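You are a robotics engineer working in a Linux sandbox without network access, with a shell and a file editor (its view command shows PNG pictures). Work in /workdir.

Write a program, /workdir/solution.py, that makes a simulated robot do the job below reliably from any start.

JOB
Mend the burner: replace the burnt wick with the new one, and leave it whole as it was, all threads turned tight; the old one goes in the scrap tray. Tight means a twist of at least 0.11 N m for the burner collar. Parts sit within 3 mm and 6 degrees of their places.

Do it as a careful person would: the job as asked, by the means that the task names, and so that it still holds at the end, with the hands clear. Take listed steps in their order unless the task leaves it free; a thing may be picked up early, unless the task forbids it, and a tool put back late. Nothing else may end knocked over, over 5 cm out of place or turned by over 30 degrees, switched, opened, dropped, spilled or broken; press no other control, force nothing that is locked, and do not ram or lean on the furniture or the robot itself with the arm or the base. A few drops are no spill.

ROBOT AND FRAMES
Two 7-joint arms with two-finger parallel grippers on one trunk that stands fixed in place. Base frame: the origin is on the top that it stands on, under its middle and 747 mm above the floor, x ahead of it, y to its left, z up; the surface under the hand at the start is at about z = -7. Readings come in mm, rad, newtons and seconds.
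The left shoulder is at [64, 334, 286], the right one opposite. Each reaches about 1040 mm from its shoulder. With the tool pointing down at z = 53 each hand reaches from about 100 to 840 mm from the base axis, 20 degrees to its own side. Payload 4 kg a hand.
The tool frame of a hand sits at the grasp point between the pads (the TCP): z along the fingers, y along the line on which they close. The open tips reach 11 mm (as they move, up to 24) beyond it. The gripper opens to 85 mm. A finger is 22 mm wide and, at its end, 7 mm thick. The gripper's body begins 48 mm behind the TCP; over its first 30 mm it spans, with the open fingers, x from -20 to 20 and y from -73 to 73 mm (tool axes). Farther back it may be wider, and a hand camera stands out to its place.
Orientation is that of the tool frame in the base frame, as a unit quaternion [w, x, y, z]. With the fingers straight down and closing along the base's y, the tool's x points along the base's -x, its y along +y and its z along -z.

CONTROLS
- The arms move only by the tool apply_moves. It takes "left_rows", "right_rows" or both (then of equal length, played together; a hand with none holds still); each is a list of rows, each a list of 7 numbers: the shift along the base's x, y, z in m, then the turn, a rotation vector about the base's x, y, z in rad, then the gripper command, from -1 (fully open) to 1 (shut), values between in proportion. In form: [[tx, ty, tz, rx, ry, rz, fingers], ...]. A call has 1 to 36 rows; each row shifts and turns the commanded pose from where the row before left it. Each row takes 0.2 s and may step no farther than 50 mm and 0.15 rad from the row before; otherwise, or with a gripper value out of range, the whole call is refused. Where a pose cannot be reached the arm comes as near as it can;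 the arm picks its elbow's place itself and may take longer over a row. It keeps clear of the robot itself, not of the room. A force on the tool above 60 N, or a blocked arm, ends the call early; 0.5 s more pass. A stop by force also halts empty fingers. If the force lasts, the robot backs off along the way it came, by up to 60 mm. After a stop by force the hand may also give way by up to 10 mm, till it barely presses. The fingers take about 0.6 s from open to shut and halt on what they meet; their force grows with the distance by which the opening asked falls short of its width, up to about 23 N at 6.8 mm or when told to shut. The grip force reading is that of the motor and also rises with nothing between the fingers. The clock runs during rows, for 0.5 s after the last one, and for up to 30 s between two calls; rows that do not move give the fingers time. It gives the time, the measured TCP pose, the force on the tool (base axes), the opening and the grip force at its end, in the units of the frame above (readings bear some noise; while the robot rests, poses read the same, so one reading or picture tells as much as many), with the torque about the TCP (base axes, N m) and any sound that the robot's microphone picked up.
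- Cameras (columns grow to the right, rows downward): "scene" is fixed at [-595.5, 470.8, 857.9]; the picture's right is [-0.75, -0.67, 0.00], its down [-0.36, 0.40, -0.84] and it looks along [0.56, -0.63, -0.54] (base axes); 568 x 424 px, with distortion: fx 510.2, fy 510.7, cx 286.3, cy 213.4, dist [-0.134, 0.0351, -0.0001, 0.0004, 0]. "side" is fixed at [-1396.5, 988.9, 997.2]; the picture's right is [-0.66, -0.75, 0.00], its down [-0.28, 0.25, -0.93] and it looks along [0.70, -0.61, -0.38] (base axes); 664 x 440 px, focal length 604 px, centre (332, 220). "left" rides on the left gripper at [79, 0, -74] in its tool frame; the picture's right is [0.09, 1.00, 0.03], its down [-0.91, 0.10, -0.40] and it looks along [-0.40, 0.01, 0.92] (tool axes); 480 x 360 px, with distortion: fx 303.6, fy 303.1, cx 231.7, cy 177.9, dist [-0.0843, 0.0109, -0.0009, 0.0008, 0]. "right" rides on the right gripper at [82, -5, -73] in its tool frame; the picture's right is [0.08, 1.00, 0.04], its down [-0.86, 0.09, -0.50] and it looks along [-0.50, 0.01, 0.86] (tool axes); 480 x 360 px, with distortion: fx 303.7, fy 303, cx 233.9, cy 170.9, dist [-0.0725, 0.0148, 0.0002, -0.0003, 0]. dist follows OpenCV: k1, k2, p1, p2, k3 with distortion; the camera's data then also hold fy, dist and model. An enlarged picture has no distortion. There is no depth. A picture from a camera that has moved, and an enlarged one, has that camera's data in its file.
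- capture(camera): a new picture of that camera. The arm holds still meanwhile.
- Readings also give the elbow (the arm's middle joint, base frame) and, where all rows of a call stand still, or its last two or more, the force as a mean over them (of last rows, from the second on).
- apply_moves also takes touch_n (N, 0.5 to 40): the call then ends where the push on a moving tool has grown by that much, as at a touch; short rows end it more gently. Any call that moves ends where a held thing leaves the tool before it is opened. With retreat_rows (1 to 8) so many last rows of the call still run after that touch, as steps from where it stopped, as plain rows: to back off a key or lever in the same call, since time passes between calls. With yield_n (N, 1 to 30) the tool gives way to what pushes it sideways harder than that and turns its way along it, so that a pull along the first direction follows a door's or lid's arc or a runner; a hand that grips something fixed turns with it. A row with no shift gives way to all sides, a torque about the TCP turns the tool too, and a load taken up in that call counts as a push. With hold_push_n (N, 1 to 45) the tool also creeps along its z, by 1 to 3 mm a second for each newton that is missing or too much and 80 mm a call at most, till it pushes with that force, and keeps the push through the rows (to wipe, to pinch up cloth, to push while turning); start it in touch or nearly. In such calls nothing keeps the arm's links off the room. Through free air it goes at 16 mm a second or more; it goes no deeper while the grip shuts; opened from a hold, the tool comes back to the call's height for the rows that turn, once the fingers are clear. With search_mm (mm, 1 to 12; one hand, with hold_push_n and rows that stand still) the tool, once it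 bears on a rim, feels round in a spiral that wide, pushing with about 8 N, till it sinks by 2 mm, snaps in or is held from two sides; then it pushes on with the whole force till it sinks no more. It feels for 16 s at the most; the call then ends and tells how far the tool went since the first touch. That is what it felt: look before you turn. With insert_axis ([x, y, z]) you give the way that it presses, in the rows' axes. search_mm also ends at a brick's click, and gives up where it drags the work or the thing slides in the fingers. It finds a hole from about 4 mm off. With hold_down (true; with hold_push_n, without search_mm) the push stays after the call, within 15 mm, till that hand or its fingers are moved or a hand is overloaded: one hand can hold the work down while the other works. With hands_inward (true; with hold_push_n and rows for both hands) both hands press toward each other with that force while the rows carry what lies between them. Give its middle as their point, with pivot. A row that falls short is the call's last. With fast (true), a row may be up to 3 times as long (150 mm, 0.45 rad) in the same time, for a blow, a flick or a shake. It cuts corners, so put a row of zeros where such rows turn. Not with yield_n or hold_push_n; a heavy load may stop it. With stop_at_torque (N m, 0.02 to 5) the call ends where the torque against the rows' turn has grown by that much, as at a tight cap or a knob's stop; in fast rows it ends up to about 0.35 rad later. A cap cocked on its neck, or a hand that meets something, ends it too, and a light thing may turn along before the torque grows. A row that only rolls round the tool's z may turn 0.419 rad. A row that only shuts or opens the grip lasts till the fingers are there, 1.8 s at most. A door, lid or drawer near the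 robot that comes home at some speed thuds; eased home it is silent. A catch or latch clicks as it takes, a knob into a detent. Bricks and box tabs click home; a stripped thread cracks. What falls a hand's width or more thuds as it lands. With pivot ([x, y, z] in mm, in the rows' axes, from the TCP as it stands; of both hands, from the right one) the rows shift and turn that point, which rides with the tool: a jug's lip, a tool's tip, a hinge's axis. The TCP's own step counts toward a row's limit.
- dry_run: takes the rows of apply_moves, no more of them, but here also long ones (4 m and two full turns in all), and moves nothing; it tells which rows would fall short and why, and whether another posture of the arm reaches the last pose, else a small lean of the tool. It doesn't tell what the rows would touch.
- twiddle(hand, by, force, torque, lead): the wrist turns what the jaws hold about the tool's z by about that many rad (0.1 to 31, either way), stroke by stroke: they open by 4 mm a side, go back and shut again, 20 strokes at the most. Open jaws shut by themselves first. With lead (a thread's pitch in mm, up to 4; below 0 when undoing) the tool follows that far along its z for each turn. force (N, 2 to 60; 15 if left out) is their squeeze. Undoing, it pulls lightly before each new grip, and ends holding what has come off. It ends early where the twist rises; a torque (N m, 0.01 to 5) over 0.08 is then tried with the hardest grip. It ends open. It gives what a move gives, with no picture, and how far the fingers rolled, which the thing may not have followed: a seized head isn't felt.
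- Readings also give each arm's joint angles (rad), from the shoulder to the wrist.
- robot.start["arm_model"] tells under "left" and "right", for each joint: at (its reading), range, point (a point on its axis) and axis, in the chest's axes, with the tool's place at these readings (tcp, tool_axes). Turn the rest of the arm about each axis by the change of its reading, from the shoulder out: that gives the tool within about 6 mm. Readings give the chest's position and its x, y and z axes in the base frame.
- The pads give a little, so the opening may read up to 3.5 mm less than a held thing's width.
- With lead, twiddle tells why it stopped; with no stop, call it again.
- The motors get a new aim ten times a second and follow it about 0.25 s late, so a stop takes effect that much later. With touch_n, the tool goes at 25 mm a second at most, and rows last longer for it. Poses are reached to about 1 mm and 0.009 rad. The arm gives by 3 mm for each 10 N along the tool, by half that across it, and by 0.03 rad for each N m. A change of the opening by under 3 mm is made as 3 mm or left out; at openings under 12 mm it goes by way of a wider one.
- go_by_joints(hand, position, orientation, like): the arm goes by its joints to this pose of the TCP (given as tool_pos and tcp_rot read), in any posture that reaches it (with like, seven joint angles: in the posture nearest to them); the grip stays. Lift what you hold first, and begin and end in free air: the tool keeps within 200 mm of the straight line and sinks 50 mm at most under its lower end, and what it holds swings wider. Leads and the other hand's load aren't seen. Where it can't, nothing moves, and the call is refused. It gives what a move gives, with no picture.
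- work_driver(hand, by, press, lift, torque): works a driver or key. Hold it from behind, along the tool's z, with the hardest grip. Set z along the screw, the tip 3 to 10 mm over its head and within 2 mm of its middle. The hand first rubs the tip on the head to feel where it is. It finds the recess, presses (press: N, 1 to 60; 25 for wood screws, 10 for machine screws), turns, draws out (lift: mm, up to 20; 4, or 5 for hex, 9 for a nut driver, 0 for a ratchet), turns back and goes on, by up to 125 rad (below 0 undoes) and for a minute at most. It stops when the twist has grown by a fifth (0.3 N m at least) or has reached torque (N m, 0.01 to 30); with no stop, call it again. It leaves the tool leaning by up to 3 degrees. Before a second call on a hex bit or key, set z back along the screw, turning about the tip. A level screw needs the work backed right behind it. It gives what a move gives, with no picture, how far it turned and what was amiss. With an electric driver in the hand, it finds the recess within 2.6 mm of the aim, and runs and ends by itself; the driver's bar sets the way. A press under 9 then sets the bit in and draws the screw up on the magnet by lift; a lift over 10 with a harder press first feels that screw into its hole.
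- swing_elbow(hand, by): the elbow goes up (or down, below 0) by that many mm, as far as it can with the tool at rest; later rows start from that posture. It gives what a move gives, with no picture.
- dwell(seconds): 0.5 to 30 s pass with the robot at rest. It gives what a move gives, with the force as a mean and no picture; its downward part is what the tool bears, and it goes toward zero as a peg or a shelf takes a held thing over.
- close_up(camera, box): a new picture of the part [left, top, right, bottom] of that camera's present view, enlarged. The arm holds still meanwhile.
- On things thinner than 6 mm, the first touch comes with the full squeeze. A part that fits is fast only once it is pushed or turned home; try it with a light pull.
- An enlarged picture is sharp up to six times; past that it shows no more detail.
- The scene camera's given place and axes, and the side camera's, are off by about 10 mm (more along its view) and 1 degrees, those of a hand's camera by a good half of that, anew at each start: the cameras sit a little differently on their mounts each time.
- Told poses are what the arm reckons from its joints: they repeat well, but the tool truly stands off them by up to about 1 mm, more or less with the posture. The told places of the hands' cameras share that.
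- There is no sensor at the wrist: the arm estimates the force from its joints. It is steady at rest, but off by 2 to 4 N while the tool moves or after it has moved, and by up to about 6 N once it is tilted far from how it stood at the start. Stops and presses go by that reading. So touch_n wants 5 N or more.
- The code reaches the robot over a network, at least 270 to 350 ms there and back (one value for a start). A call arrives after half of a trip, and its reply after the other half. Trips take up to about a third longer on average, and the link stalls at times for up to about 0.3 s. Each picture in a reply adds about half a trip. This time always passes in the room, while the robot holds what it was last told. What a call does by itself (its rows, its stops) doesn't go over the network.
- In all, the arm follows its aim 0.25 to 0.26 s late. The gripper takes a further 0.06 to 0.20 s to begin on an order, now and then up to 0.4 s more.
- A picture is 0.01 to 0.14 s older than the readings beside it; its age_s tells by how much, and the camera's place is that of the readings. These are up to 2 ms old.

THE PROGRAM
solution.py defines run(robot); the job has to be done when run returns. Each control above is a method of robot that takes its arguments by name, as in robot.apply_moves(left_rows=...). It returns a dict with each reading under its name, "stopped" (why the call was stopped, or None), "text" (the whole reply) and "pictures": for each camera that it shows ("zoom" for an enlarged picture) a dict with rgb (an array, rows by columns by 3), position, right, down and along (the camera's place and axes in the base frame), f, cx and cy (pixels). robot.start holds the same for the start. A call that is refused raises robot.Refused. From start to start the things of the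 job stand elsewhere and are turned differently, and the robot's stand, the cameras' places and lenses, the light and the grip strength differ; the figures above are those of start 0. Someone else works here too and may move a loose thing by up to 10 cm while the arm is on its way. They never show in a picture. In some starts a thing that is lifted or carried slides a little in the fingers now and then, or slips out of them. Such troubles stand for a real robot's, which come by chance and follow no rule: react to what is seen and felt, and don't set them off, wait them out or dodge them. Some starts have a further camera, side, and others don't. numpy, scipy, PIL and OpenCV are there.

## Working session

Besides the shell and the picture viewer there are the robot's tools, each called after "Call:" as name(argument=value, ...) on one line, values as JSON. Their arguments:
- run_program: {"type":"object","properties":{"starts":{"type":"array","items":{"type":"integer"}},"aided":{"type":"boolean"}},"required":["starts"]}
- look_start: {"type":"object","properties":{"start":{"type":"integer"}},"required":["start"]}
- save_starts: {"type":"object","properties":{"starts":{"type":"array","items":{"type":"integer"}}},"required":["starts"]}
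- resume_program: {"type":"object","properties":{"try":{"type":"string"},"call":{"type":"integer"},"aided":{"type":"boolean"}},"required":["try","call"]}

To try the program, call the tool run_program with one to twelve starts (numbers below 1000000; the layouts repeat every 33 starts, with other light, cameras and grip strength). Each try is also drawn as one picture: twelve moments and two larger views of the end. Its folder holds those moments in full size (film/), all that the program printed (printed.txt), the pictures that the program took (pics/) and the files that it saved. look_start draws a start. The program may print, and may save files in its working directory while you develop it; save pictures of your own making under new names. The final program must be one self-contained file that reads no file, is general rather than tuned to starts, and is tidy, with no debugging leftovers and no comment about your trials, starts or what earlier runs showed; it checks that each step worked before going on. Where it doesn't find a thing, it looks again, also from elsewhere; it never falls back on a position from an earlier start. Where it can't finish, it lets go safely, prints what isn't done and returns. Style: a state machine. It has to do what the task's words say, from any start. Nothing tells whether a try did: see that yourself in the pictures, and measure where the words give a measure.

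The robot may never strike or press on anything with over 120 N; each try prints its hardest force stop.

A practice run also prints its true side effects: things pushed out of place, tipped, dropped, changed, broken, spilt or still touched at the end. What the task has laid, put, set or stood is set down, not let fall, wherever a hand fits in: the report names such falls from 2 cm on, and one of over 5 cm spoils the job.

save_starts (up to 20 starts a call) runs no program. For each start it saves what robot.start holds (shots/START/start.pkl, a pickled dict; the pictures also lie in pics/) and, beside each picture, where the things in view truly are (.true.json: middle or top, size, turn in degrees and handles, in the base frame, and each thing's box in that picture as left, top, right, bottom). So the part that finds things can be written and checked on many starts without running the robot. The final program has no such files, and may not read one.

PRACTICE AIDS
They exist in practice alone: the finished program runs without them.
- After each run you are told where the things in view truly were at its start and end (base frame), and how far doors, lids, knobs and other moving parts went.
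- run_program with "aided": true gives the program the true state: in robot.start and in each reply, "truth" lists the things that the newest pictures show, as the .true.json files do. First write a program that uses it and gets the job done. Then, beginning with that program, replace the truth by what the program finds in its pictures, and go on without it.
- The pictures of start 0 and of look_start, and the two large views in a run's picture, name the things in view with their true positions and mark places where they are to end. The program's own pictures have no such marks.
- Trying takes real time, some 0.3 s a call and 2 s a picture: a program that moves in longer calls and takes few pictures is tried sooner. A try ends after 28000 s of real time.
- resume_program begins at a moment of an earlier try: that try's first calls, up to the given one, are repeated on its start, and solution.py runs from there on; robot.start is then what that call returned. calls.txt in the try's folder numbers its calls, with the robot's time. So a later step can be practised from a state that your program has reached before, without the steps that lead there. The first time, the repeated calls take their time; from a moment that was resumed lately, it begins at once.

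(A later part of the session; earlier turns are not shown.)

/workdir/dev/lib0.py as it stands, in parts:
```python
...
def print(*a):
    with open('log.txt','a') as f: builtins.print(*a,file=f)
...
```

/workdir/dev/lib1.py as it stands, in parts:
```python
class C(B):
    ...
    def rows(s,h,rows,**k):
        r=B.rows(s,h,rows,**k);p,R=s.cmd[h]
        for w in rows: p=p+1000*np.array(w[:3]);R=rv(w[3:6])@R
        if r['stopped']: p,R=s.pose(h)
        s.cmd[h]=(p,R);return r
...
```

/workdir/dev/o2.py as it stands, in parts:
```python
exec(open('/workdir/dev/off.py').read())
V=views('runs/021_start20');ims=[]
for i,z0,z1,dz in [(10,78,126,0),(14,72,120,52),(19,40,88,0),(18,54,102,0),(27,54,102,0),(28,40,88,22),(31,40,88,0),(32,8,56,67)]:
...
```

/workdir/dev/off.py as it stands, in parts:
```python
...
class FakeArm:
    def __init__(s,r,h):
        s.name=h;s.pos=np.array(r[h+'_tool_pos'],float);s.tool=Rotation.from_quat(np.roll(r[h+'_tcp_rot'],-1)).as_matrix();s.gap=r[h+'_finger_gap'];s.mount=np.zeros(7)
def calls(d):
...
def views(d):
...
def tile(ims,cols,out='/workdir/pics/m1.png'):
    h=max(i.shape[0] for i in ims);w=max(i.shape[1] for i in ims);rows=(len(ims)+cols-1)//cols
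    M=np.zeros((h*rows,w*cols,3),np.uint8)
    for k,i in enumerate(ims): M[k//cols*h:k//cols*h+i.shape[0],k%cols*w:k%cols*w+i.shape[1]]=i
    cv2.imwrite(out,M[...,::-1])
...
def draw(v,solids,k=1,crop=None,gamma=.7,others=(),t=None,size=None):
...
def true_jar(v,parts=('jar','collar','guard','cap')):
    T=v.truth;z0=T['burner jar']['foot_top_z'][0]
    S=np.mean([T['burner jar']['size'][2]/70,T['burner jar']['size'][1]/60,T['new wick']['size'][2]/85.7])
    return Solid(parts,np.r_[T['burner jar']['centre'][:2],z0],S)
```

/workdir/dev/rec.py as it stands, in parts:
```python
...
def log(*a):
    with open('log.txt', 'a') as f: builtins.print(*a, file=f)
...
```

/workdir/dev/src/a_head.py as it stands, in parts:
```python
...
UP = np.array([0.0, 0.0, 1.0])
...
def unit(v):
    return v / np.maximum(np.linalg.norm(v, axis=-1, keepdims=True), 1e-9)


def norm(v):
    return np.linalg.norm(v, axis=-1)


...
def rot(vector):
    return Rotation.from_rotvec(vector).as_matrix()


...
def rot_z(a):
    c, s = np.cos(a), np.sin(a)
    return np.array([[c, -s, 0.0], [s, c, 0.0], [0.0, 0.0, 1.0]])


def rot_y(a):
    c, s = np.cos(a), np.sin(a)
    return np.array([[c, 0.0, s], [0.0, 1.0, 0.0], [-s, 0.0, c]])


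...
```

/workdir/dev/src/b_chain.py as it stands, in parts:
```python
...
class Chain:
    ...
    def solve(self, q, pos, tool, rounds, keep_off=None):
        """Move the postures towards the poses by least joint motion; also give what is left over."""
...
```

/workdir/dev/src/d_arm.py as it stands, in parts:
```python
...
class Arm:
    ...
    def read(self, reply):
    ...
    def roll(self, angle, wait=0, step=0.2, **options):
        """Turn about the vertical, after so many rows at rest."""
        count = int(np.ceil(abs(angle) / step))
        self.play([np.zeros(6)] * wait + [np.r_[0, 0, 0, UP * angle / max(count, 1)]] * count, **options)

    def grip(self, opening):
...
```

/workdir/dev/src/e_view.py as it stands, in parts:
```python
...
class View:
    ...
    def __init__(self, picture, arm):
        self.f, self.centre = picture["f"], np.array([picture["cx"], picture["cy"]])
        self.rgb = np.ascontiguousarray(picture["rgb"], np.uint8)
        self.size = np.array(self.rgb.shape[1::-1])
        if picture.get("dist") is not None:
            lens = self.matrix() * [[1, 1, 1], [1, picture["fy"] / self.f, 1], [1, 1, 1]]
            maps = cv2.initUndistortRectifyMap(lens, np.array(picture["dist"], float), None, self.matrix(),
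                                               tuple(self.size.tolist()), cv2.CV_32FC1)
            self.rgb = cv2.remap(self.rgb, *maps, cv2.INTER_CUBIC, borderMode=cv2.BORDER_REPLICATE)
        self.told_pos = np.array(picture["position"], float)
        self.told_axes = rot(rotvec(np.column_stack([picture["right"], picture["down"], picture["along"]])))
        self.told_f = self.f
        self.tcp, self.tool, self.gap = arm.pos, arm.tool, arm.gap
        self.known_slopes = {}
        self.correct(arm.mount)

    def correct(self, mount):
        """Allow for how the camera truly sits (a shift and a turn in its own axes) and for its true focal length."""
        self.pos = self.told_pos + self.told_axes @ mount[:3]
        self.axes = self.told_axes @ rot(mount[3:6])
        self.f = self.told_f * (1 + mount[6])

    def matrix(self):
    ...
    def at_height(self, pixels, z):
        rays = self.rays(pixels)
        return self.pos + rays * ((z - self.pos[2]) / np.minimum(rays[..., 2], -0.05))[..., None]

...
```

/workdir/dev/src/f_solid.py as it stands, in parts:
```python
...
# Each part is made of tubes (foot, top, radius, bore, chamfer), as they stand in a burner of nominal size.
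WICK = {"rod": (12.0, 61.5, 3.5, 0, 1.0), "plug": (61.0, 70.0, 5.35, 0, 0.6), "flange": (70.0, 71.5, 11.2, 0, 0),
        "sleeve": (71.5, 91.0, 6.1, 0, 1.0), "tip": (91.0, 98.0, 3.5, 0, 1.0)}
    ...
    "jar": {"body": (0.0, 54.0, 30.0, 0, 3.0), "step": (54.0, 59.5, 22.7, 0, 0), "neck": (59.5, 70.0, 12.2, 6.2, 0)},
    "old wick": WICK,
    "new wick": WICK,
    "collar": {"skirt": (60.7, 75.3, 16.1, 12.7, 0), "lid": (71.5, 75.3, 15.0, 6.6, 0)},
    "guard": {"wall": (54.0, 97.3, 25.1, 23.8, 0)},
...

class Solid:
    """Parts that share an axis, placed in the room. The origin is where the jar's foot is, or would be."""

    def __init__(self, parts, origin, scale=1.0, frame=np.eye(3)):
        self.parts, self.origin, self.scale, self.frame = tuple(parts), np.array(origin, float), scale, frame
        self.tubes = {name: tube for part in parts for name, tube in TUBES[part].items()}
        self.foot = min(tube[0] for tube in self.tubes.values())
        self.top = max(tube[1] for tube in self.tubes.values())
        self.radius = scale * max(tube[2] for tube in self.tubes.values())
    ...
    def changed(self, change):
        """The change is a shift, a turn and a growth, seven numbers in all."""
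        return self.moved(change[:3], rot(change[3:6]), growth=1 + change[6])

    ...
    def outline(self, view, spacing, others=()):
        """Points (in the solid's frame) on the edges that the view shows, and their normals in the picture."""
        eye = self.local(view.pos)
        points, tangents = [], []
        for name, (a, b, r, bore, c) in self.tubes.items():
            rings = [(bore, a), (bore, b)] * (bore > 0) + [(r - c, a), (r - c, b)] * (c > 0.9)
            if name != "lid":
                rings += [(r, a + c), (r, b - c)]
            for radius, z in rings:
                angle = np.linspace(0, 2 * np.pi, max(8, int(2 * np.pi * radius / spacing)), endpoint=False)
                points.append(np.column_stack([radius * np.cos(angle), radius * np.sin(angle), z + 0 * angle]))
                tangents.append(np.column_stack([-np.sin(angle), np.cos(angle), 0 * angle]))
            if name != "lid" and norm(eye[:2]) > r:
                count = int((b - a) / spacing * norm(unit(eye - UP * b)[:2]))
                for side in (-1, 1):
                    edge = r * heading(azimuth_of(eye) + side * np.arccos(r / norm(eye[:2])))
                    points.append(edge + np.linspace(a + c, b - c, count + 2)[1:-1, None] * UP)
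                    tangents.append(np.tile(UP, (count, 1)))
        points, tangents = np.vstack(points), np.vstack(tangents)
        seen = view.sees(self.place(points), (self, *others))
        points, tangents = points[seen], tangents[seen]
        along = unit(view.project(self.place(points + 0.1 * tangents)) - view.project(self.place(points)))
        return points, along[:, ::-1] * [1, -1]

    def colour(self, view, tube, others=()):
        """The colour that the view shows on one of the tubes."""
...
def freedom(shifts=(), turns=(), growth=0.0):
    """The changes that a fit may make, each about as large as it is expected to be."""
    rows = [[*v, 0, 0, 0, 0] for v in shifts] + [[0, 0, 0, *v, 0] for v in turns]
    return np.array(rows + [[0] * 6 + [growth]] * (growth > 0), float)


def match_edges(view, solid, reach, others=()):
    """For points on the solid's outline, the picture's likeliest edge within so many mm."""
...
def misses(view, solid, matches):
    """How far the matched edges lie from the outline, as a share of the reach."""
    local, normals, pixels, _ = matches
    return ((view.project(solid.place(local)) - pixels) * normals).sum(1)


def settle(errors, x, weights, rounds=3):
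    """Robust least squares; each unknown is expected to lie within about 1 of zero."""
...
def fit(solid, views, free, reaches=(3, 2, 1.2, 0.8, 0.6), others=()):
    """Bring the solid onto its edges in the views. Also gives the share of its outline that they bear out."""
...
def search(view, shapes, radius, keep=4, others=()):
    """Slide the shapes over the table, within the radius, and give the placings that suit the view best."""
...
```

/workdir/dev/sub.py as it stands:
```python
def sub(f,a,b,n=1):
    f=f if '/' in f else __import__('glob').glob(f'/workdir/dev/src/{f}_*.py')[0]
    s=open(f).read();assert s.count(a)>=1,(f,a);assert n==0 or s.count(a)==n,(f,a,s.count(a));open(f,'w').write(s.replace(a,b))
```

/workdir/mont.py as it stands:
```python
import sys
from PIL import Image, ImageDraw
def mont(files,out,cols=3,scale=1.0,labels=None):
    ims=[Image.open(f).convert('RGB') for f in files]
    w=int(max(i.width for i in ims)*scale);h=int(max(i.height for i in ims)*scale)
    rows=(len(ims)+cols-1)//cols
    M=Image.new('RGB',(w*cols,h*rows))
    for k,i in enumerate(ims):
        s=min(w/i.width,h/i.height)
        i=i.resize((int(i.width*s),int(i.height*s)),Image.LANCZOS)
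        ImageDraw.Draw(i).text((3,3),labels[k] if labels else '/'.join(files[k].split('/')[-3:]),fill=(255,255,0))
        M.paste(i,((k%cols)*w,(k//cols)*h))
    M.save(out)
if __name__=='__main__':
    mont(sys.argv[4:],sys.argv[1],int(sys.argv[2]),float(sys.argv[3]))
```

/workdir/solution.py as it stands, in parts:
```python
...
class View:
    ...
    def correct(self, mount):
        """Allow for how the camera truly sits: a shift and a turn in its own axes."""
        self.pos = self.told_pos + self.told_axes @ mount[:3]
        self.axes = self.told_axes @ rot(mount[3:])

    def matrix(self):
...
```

View /workdir/pics/m1.png

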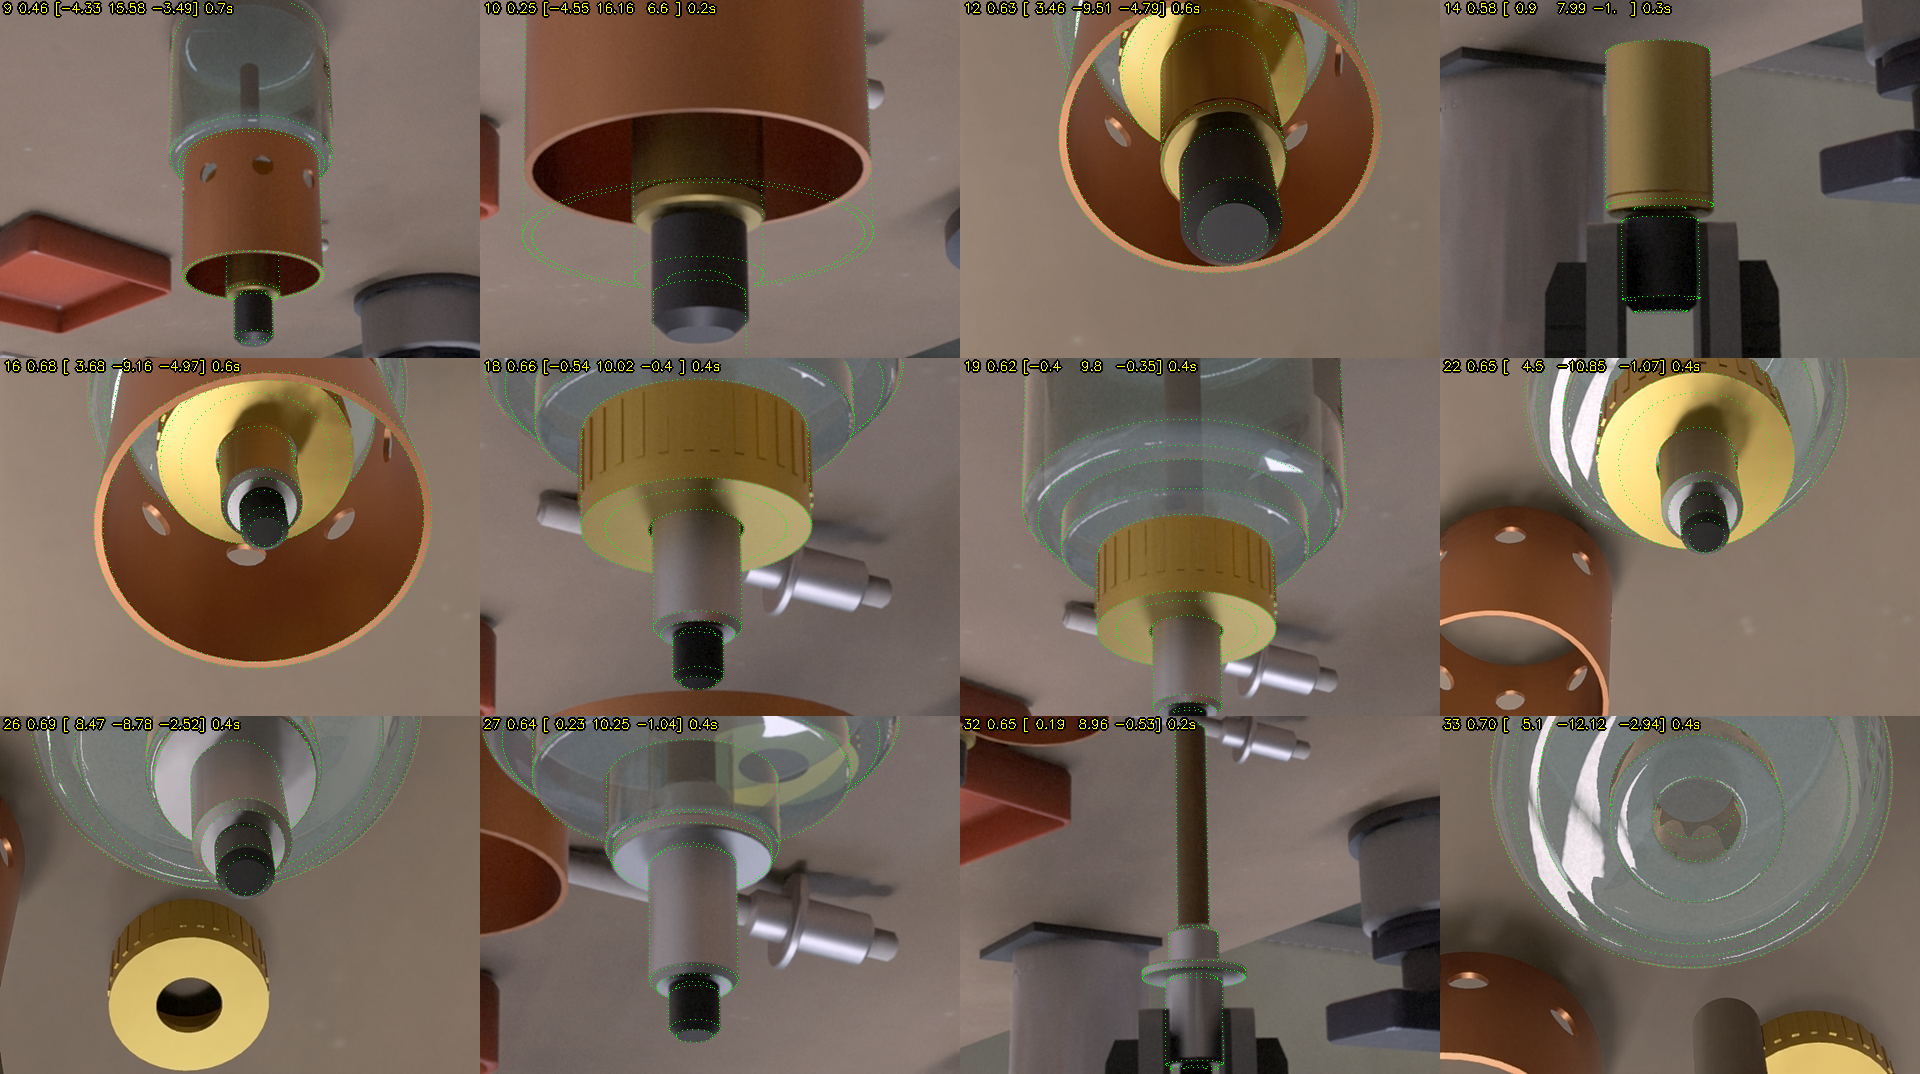

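```bash
cd /workdir; python - <<'E'
exec(open('dev/sub.py').read())
sub('f','''{"skirt": (60.7, 75.3, 16.1, 12.7, 0), "lid": (71.5, 75.3, 15.0, 6.6, 0)}''','''{"nut": (60.7, 75.3, 16.1, 6.6, 0)}''')
sub('f','''        for name, (a, b, r, bore, c) in self.tubes.items():
            rings = [(bore, a), (bore, b)] * (bore > 0) + [(r - c, a), (r - c, b)] * (c > 0.9)
            if name != "lid":
                rings += [(r, a + c), (r, b - c)]
''','''        for a, b, r, bore, c in self.tubes.values():
            rings = [(r, a + c), (r, b - c)] + [(bore, a), (bore, b)] * (bore > 0) + [(r - c, b)] * (c > 0.8)
''')
sub('f','if name != "lid" and norm','if norm')
E
cat >> dev/src/f_solid.py <<'E'


def calibrate(views, solids, scale):
    """How the camera truly sits, and where the burner stands, from its outlines as fitted in single views."""
    matches = [match_edges(view, solid, 0.7) for view, solid in zip(views, solids)]
    sure = [m[3] * np.exp(-(misses(view, solid, m) / 0.5) ** 2) for view, solid, m in zip(views, solids, matches)]
    weights = np.concatenate([12 * s / s.sum() for s in sure])
    burner = Solid(solids[0].parts, np.mean([solid.origin for solid in solids], axis=0), scale)
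    free, spread = freedom(20 * np.eye(3), growth=0.1), np.array([5, 5, 9, 0.012, 0.012, 0.012, FS])

    def errors(x):
        moved = burner.changed(x[:4] @ free)
        for view in views:
            view.correct(x[4:] * spread)
        return np.concatenate([misses(view, moved, m) for view, m in zip(views, matches)])

    x = settle(lambda trial: errors(trial) / 100, np.zeros(11), weights * 100 ** 2, rounds=4)
    return x[4:] * spread, burner.changed(x[:4] @ free), 0.7 * np.sqrt(np.average(errors(x) ** 2, weights=weights))
E
cat > dev/o4.py <<'E'
exec(open('/workdir/dev/off.py').read())
D={}
for d in sorted(glob.glob('runs/018*')):
    V=views(d)
    if len(V)<20 or d.endswith('t11'): continue
    V=V[-9:];S=[];U=[]
    for v in V:
        s=true_jar(v)
        r=max((fit(c,[v],freedom(10*np.eye(3))) for z in(-12,-6,0,6,12) for c in search(v,[s.moved(unit(v.pos-s.middle)*z)],20,1)),key=lambda x:x[1])
        S.append(r[0]);U.append(r[1])
    D[d]=[(s.origin,s.scale) for s in S]
    print(d[-7:],V[0].hand,np.array(U))
    for FS in(1e-5,.02):
        m,b,e=calibrate(V,S,s.scale)
        print('    ',m[:3],m[3:]*1000,'off',b.origin-s.origin,'S',round(b.scale,3),round(s.scale,3),'rms',round(e,3))
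        for v in V: v.correct(np.zeros(7))
pickle.dump(D,open('/tmp/cal.pkl','wb'))
E
python dev/o4.py
```

```text
_start0 left [0.59 0.66 0.64 0.67 0.59 0.47 0.68 0.62 0.7 ]
     [ -0.35   1.63 -11.17] [-2.    3.34  3.09 -0.  ] off [-0.15 -0.    1.72] S 0.977 1.001 rms 0.294
     [-0.34  1.42 -8.52] [ -3.01   3.34   3.17 -13.08] off [-0.15 -0.    1.52] S 0.977 1.001 rms 0.281
start12 right [0.58 0.58 0.61 0.53 0.55 0.61 0.55 0.61 0.61]
     [  0.01   1.44 -12.93] [ 4.08  4.39 -0.04  0.  ] off [-0.06  0.02  1.34] S 0.951 0.969 rms 0.246
     [ -0.     1.47 -13.3 ] [ 4.24  4.43 -0.04  1.8 ] off [-0.05  0.02  1.36] S 0.95 0.969 rms 0.245
start13 left [0.66 0.66 0.67 0.66 0.63 0.62 0.64 0.62 0.72]
     [-1.58  1.2  -0.71] [-3.62 -4.64 -5.54 -0.  ] off [ 0.17 -0.53  2.11] S 0.97 0.997 rms 0.237
     [-1.57  1.18 -0.41] [-3.75 -4.69 -5.55 -1.52] off [ 0.17 -0.53  2.08] S 0.97 0.997 rms 0.236
start17 left [0.52 0.55 0.52 0.42 0.54 0.42 0.48 0.45 0.58]
     [-0.54 -0.59 13.72] [11.05 -9.69 -4.06  0.  ] off [ 0.13 -0.62  2.4 ] S 1.012 1.03 rms 0.349
     [-0.52 -0.56 13.39] [11.22 -9.75 -4.08  1.97] off [ 0.13 -0.63  2.43] S 1.012 1.03 rms 0.349
_start2 right [0.59 0.65 0.65 0.61 0.65 0.49 0.59 0.6  0.6 ]
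     [-3.94  3.74 -9.1 ] [-4.51 -5.04 -1.48 -0.  ] off [-0.05 -0.05  2.21] S 0.926 0.955 rms 0.277
     [-4.    3.46 -7.36] [-5.91 -4.81 -1.47 -8.7 ] off [-0.06 -0.04  2.09] S 0.927 0.955 rms 0.273
start21 right [0.55 0.59 0.56 0.48 0.52 0.32 0.46 0.53 0.58]
     [-5.2  -5.91 20.17] [ -6.54 -10.43  -2.29   0.  ] off [ 0.02 -0.27  3.57] S 0.87 0.899 rms 0.538
     [-5.47 -5.44 16.71] [-4.1  -8.86 -1.91 19.5 ] off [ 0.03 -0.28  3.9 ] S 0.87 0.899 rms 0.527
start26 left [0.65 0.66 0.6  0.63 0.62 0.62 0.61 0.6  0.69]
     [ -3.92   2.06 -10.1 ] [-1.31  5.64  2.03 -0.  ] off [-0.12 -0.5   0.74] S 0.95 0.969 rms 0.244
     [-3.91  2.03 -9.51] [-1.44  5.65  2.02 -2.82] off [-0.12 -0.5   0.69] S 0.95 0.969 rms 0.244
start31 left [0.62 0.65 0.67 0.67 0.64 0.64 0.64 0.61 0.73]
     [-0.9  -0.74 10.23] [ 1.67 -0.23 -2.24  0.  ] off [ 0.21 -0.45  1.19] S 0.993 1.015 rms 0.22
     [-0.9  -0.72 10.15] [ 1.74 -0.22 -2.24  0.47] off [ 0.21 -0.45  1.2 ] S 0.993 1.015 rms 0.22
_start4 right [0.64 0.65 0.66 0.55 0.64 0.54 0.62 0.6  0.64]
     [ 4.94  2.59 -7.35] [ -5.38   7.46 -15.35  -0.  ] off [-0.03 -1.    1.67] S 0.921 0.946 rms 0.271
     [ 4.86  2.4  -6.21] [ -6.3    7.86 -15.25  -5.7 ] off [-0.03 -1.    1.6 ] S 0.921 0.946 rms 0.27
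_start9 left [0.62 0.68 0.63 0.62 0.65 0.55 0.64 0.59 0.65]
     [2.1  1.37 2.51] [-2.89 -0.62 -0.75 -0.  ] off [-0.7   0.12  2.56] S 0.916 0.94 rms 0.241
     [2.08 1.35 2.81] [-2.95 -0.57 -0.75 -1.51] off [-0.7   0.12  2.54] S 0.916 0.94 rms 0.24
```

```bash
cd /workdir; python - <<'E'
exec(open('dev/sub.py').read())
sub('e','''        self.told_f = self.f
''','')
sub('e','''sits (a shift and a turn in its own axes) and for its true focal length."""''','''sits: a shift and a turn in its own axes."""''')
sub('e','''rot(mount[3:6])
        self.f = self.told_f * (1 + mount[6])
''','''rot(mount[3:])
''')
sub('d','np.zeros(7)\n        self.read','np.zeros(6)\n        self.read')
sub('dev/off.py','s.mount=np.zeros(7)','s.mount=np.zeros(6)')
sub('f','[5, 5, 9, 0.012, 0.012, 0.012, FS]','[4, 4, 12, 0.008, 0.008, 0.008]')
sub('f','np.zeros(11)','np.zeros(10)')
E
cat > dev/o5.py <<'E'
exec(open('/workdir/dev/off.py').read())
# alternate: per-view fits, then one linear step over all tube numbers + poses
A=('jar','collar','guard','cap');D=pickle.load(open('/tmp/cal.pkl','rb'));G=[]
for d,L in D.items():
    V=views(d)[-9:];G.append((V,[Solid(A,o,s) for o,s in L],true_jar(V[0])))
V=views('runs/021_start20');X=[]
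for i,parts,dz in [(9,A,0),(10,A,0),(11,A,0),(12,A,0),(14,('cap',),52),(16,('jar','collar','guard','old wick'),0),(18,('jar','collar','old wick'),0),(19,('jar','collar','old wick'),0),(22,('jar','collar','old wick'),0),(26,('jar','old wick'),0),(27,('jar','old wick'),0),(28,('old wick',),22),(32,('old wick',),67),(33,('jar',),0),(31,('jar',),0),(20,('guard',),55)]:
    v=V[i];s=true_jar(v,parts).moved(UP*dz+([0,10,0] if v.hand=='right' else [4,-10,-2]))
    X.append([v,max((fit(c,[v],freedom(10*np.eye(3))) for z in(-1.5,0,1.5) for c in search(v,[s.moved(UP*z)],5,1)),key=lambda x:x[1])[0]])
keys=[(p,n,k) for p in TUBES if p!='new wick' for n,t in TUBES[p].items() for k in range(5) if t[k]>0]
def setp(x):
    for (p,n,k),a in zip(keys,x): t=list(TUBES[p][n]);t[k]=float(a);TUBES[p][n]=tuple(t)
x=np.array([TUBES[p][n][k] for p,n,k in keys]);x0=x.copy()
def shapejac(v,s,m):
    L=m[0];r=norm(L[:,:2]);e=misses(v,s,m);J=np.zeros((len(L),len(keys)))
    dr=(misses(v,s,(L+.01*unit(L*[1,1,0]),*m[1:]))-e)*100;dz=(misses(v,s,(L+.01*UP,*m[1:]))-e)*100
    eq=lambda a,b:abs(a-b)<1e-6
    for j,(p,n,k) in enumerate(keys):
        if n not in s.tubes: continue
        a,b,R,bo,c=s.tubes[n];z=L[:,2];o=eq(r,R)&(z>a-1e-6)&(z<b+1e-6);i=eq(r,bo);ch=eq(r,R-c)&eq(z,b)&(c>0)
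        J[:,j]=[dz*(o&eq(z,a+c)|i&eq(z,a)),dz*(o&eq(z,b-c)|i&eq(z,b)|ch),dr*(o|ch),dr*i,dz*(o&eq(z,a+c))-dz*(o&eq(z,b-c))-dr*ch][k]
    return J
for it,reach in enumerate([1.2,1,1,.8,.7,.6,.5,.5,.4]):
    H=np.eye(len(keys))*.5;g=.5*(x-x0);sup=[]
    def add(Jp,Js,e,w,prior,pg=0):
        global H,g
        Hp=(Jp.T*w)@Jp+np.diag(prior);C=(Js.T*w)@Jp;H=H+(Js.T*w)@Js-C@np.linalg.solve(Hp,C.T);g=g+(Js.T*w)@e-C@np.linalg.solve(Hp,(Jp.T*w)@e+pg)
    R=[]
    for V,S,tj in G:
        for k,v in enumerate(V): S[k],u=fit(S[k],[v],freedom(10*np.eye(3)),(1.2,reach));sup.append(u)
        M=[match_edges(v,s,reach) for v,s in zip(V,S)];w=np.concatenate([m[3]*np.exp(-(misses(v,s,m)/.7)**2)/len(m[3])*60 for v,s,m in zip(V,S,M)])
        mo,b,rms=calibrate(V,S,tj.scale);R.append([rms,b.scale/tj.scale,b.origin[2]-tj.origin[2]])
        def err(y):
            for v in V: v.correct(mo+y[4:]*[1,1,1,.005,.005,.005])
            bb=b.moved(y[:3],about=b.origin,growth=1+y[3]/100);return np.concatenate([misses(v,bb,m) for v,m in zip(V,M)])
        Jp=np.array([err(k*.01) for k in np.eye(10)]);e=err(np.zeros(10));Jp=(Jp-e).T*100
        add(Jp,np.vstack([shapejac(v,b,m) for v,m in zip(V,M)]),e,w,np.r_[0,0,0,8,[.01]*6],np.r_[0,0,0,800*(b.scale/tj.scale-1),[0]*6])
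        for v in V: v.correct(np.zeros(6))
    for q in X:
        v=q[0];s,u=fit(q[1],[v],freedom(10*np.eye(3)),(1.2,reach));q[1]=s;m=match_edges(v,s,reach);e=misses(v,s,m);sup.append(u)
        Jp=np.array([misses(v,s.changed(k*[.01,.01,.01,1e-4,1e-4,1e-4,0]),m)-e for k in np.eye(7)[:5]]).T*100
        add(Jp,shapejac(v,s,m),e,m[3]*np.exp(-(e/.7)**2)/len(e)*400,[.01,.01,.01,2,2])
    x=x-np.linalg.solve(H,g);setp(x);print(it,np.mean(sup).round(3),np.mean(R,0).round(4),np.std(R,0).round(4))
for p in TUBES: print(p,{n:tuple(round(a,2) for a in t) for n,t in TUBES[p].items()})
print(np.array(sup[-16:]));print(np.array(R).T.round(3).tolist())
E
python dev/o5.py
```

```text
Traceback (most recent call last):
  File "/workdir/dev/o5.py", line 9, in <module>
    X.append([v,max((fit(c,[v],freedom(10*np.eye(3))) for z in(-1.5,0,1.5) for c in search(v,[s.moved(UP*z)],5,1)),key=lambda x:x[1])[0]])
                ~~~^^^^^^^^^^^^^^^^^^^^^^^^^^^^^^^^^^^^^^^^^^^^^^^^^^^^^^^^^^^^^^^^^^^^^^^^^^^^^^^^^^^^^^^^^^^^^^^^^^^^^^^^^^^^^^^^^^
ValueError: max() iterable argument is empty
```

```bash
cd /workdir; sed -i 's/for c in search(v,\[s.moved(UP\*z)\],5,1))/for c in search(v,[s.moved(UP*z)],5,1)+[s.moved(UP*z)])/' dev/o5.py; python dev/o5.py
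```

```text
0 0.762 [0.29 0.98 1.9 ] [0.09 0.   0.75]
1 0.7 [0.31 1.   0.65] [0.11 0.01 0.74]
2 0.769 [0.27 1.   0.34] [0.1  0.01 0.79]
3 0.746 [0.26 1.   0.12] [0.09 0.01 0.79]
4 0.722 [0.25 1.   0.06] [0.09 0.01 0.79]
5 0.69 [0.25 1.   0.08] [0.08 0.01 0.79]
6 0.68 [0.25 1.   0.1 ] [0.08 0.01 0.79]
7 0.681 [0.25 1.   0.11] [0.08 0.01 0.79]
8 0.674 [0.25 1.   0.1 ] [0.08 0.01 0.78]
jar {'body': (0.0, 54.83, 29.42, 0, 2.8), 'step': (54.0, 59.61, 22.36, 0, 0), 'neck': (59.5, 69.95, 11.94, 6.29, 0)}
old wick {'rod': (11.54, 61.14, 3.46, 0, 0.91), 'plug': (61.23, 70.0, 5.51, 0, 0.83), 'flange': (70.2, 71.87, 11.35, 0, 0), 'sleeve': (71.14, 90.81, 6.24, 0, 1.01), 'tip': (89.84, 98.04, 3.49, 0, 1.04)}
new wick {'rod': (11.54, 61.14, 3.46, 0, 0.91), 'plug': (61.23, 70.0, 5.51, 0, 0.83), 'flange': (70.2, 71.87, 11.35, 0, 0), 'sleeve': (71.14, 90.81, 6.24, 0, 1.01), 'tip': (89.84, 98.04, 3.49, 0, 1.04)}
collar {'nut': (60.59, 75.03, 16.22, 6.75, 0)}
guard {'wall': (53.65, 96.94, 24.41, 23.24, 0)}
cap {'hood': (74.88, 103.36, 9.31, 0, 0.02), 'knob': (102.85, 120.36, 6.67, 0, 2.02)}
[0.59 0.87 0.67 0.71 0.64 0.76 0.72 0.55 0.66 0.64 0.65 0.74 0.68 0.62 0.58 0.79]
[[0.189, 0.235, 0.205, 0.302, 0.208, 0.454, 0.221, 0.184, 0.254, 0.223], [0.998, 1.007, 0.996, 1.008, 0.992, 0.992, 1.004, 1.002, 0.998, 0.998], [-0.085, -0.49, 0.309, 0.101, 0.58, 1.81, -0.954, -0.851, -0.153, 0.782]]
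```

```bash
cd /workdir; python - <<'E'
s=open('dev/src/f_solid.py').read();i=s.index('WICK = {');j=s.index('class Solid')
s=s[:i]+'''WICK = {"rod": (11.8, 61.2, 3.5, 0, 0.8), "plug": (61.2, 70.0, 5.5, 0, 0.8), "flange": (70.0, 71.6, 11.3, 0, 0),
        "sleeve": (71.6, 90.7, 6.25, 0, 1.0), "tip": (90.7, 98.0, 3.5, 0, 1.0)}
TUBES = {
    "jar": {"body": (0.0, 54.3, 29.6, 0, 2.3), "step": (54.3, 59.6, 22.4, 0, 0), "neck": (59.6, 70.0, 12.0, 6.25, 0)},
    "old wick": WICK,
    "new wick": WICK,
    "collar": {"nut": (60.6, 75.0, 16.2, 6.75, 0)},
    "guard": {"wall": (54.0, 97.0, 24.45, 23.25, 0)},
    "cap": {"hood": (75.0, 103.2, 9.3, 0, 0), "knob": (103.2, 120.4, 6.65, 0, 2.0)},
}


'''+s[j:]
s=s.replace('(0.0, 54.3, 29.6, 0, 2.3), "step": (54.3,','(0.0, 54.0, 29.6, 0, 2.2), "step": (54.0,')
open('dev/src/f_solid.py','w').write(s)
E
cat > dev/o6.py <<'E'
exec(open('/workdir/dev/off.py').read())
A=('jar','collar','guard','cap');kind=sys.argv[1];ims=[];rows=[]
lc=lambda c:np.r_[np.log(c[0]/c[1]),np.log(c[1]/c[2]),np.log(c.mean()/100)]
for d in sorted(glob.glob('runs/018*')):
    V=views(d)
    if len(V)<12: continue
    for v in V[1:12:3]:
        T=V[-1].truth;c=v.at_height(v.centre,-5);t=time.time()
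        if kind=='b': sh=[Solid(A,c,.97)];true=T['burner jar']['centre'];tb=('wall','knob');fr=freedom(10*np.eye(3)[:2],growth=.06)
        else:
            sh=[Solid(['new wick'],c,.97,rot_z(a)@rot_y(np.radians(82.3))) for a in np.arange(36)*np.pi/18];sh=[s.moved(c+9*UP-s.middle) for s in sh];true=T['new wick']['centre'];tb=('rod','sleeve');fr=freedom(10*np.eye(3)[:2],[.2*UP],.06)
        for s in search(v,sh,650,4):
            s,u=fit(s,[v],fr,(5,4,3,2));ok=norm((s.middle-true)[:2])<25
            rows.append((ok,u,d[-7:],s.scale,np.r_[lc(s.colour(v,tb[0])),lc(s.colour(v,tb[1]))],draw(v,[s],crop=60,size=160,t=f'{u:.2f} {ok}')))
print(time.time()-t)
G=sorted([r for r in rows if r[0]],key=lambda r:r[1]);B=sorted([r for r in rows if not r[0]],key=lambda r:-r[1])
print(len(G),sorted(set(r[2] for r in G)));print('true u',np.array([r[1] for r in G]));print(np.nanpercentile([r[4] for r in G],[0,10,50,90,100],axis=0))
for r in B[:10]: print(round(r[1],2),r[2],round(r[3],2),r[4])
tile([r[-1] for r in G[:12]+G[-12:]+B[:12]],12,'/workdir/pics/m%s.png'%kind)
E
python dev/o6.py b > /tmp/b.txt & python dev/o6.py w; wait; cat /tmp/b.txt; python mont.py pics/m1.png 1 1.0 pics/mb.png pics/mw.png
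```

```text
4.67656683921814
2 ['start21']
true u [0.5  0.63]
[[-0.06  0.11  0.29 -0.06  0.07  0.17]
 [-0.06  0.11  0.29 -0.06  0.07  0.17]
 [-0.05  0.11  0.31 -0.06  0.07  0.17]
 [-0.05  0.11  0.33 -0.06  0.07  0.17]
 [-0.05  0.11  0.33 -0.06  0.07  0.17]]
0.88 start31 0.98 [ 1.34 -0.07 -0.6    nan   nan   nan]
0.83 start31 0.95 [ 0.91  0.02 -0.26   nan   nan   nan]
0.82 _start0 0.96 [0.92 0.18 0.06  nan  nan  nan]
0.8 _start4 0.98 [0.12 0.03 0.57  nan  nan  nan]
0.78 start31 0.96 [ 1.2   0.03 -0.62   nan   nan   nan]
0.77 start31 0.96 [ 1.08  0.03 -0.47   nan   nan   nan]
0.75 start11 0.96 [ 0.3   0.73 -0.71   nan   nan   nan]
0.71 _start4 0.98 [ 0.23  0.4  -0.34   nan   nan   nan]
0.7 start17 0.97 [ 1.21 -0.04 -0.69   nan   nan   nan]
0.69 start13 0.97 [  nan   nan   nan  0.35  0.97 -0.37]
0.3010120391845703
27 ['_start0', '_start2', '_start4', '_start9', 'start11', 'start12', 'start13', 'start17', 'start21', 'start26', 'start31']
true u [0.24 0.38 0.45 0.51 0.52 0.53 0.53 0.54 0.54 0.55 0.56 0.56 0.58 0.61 0.62 0.62 0.64 0.64 0.64 0.64 0.66 0.66 0.66 0.68 0.68 0.68 0.7 ]
[[ 0.18  0.13 -0.77 -0.03  0.14 -1.38]
 [ 0.25  0.23 -0.72  0.06  0.32 -0.91]
 [ 0.47  0.45 -0.59  0.18  0.42 -0.52]
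 [ 0.66  0.62 -0.1   0.29  0.83  0.06]
 [ 0.74  0.75  0.04  0.67  0.93  0.43]]
0.62 start12 0.97 [nan nan nan nan nan nan]
0.62 start31 0.97 [nan nan nan nan nan nan]
0.6 start31 0.95 [0.05 0.27 0.02  nan  nan  nan]
0.59 _start4 0.97 [nan nan nan nan nan nan]
0.53 start31 0.97 [nan nan nan nan nan nan]
0.52 start13 0.95 [ 0.31  0.79 -0.3   0.39  0.6  -0.91]
0.5 _start0 0.97 [nan nan nan nan nan nan]
0.48 start31 0.97 [0.01 0.23 0.09  nan  nan  nan]
0.47 start31 0.96 [0.02 0.16 0.34  nan  nan  nan]
0.47 _start0 0.97 [nan nan nan nan nan nan]
```

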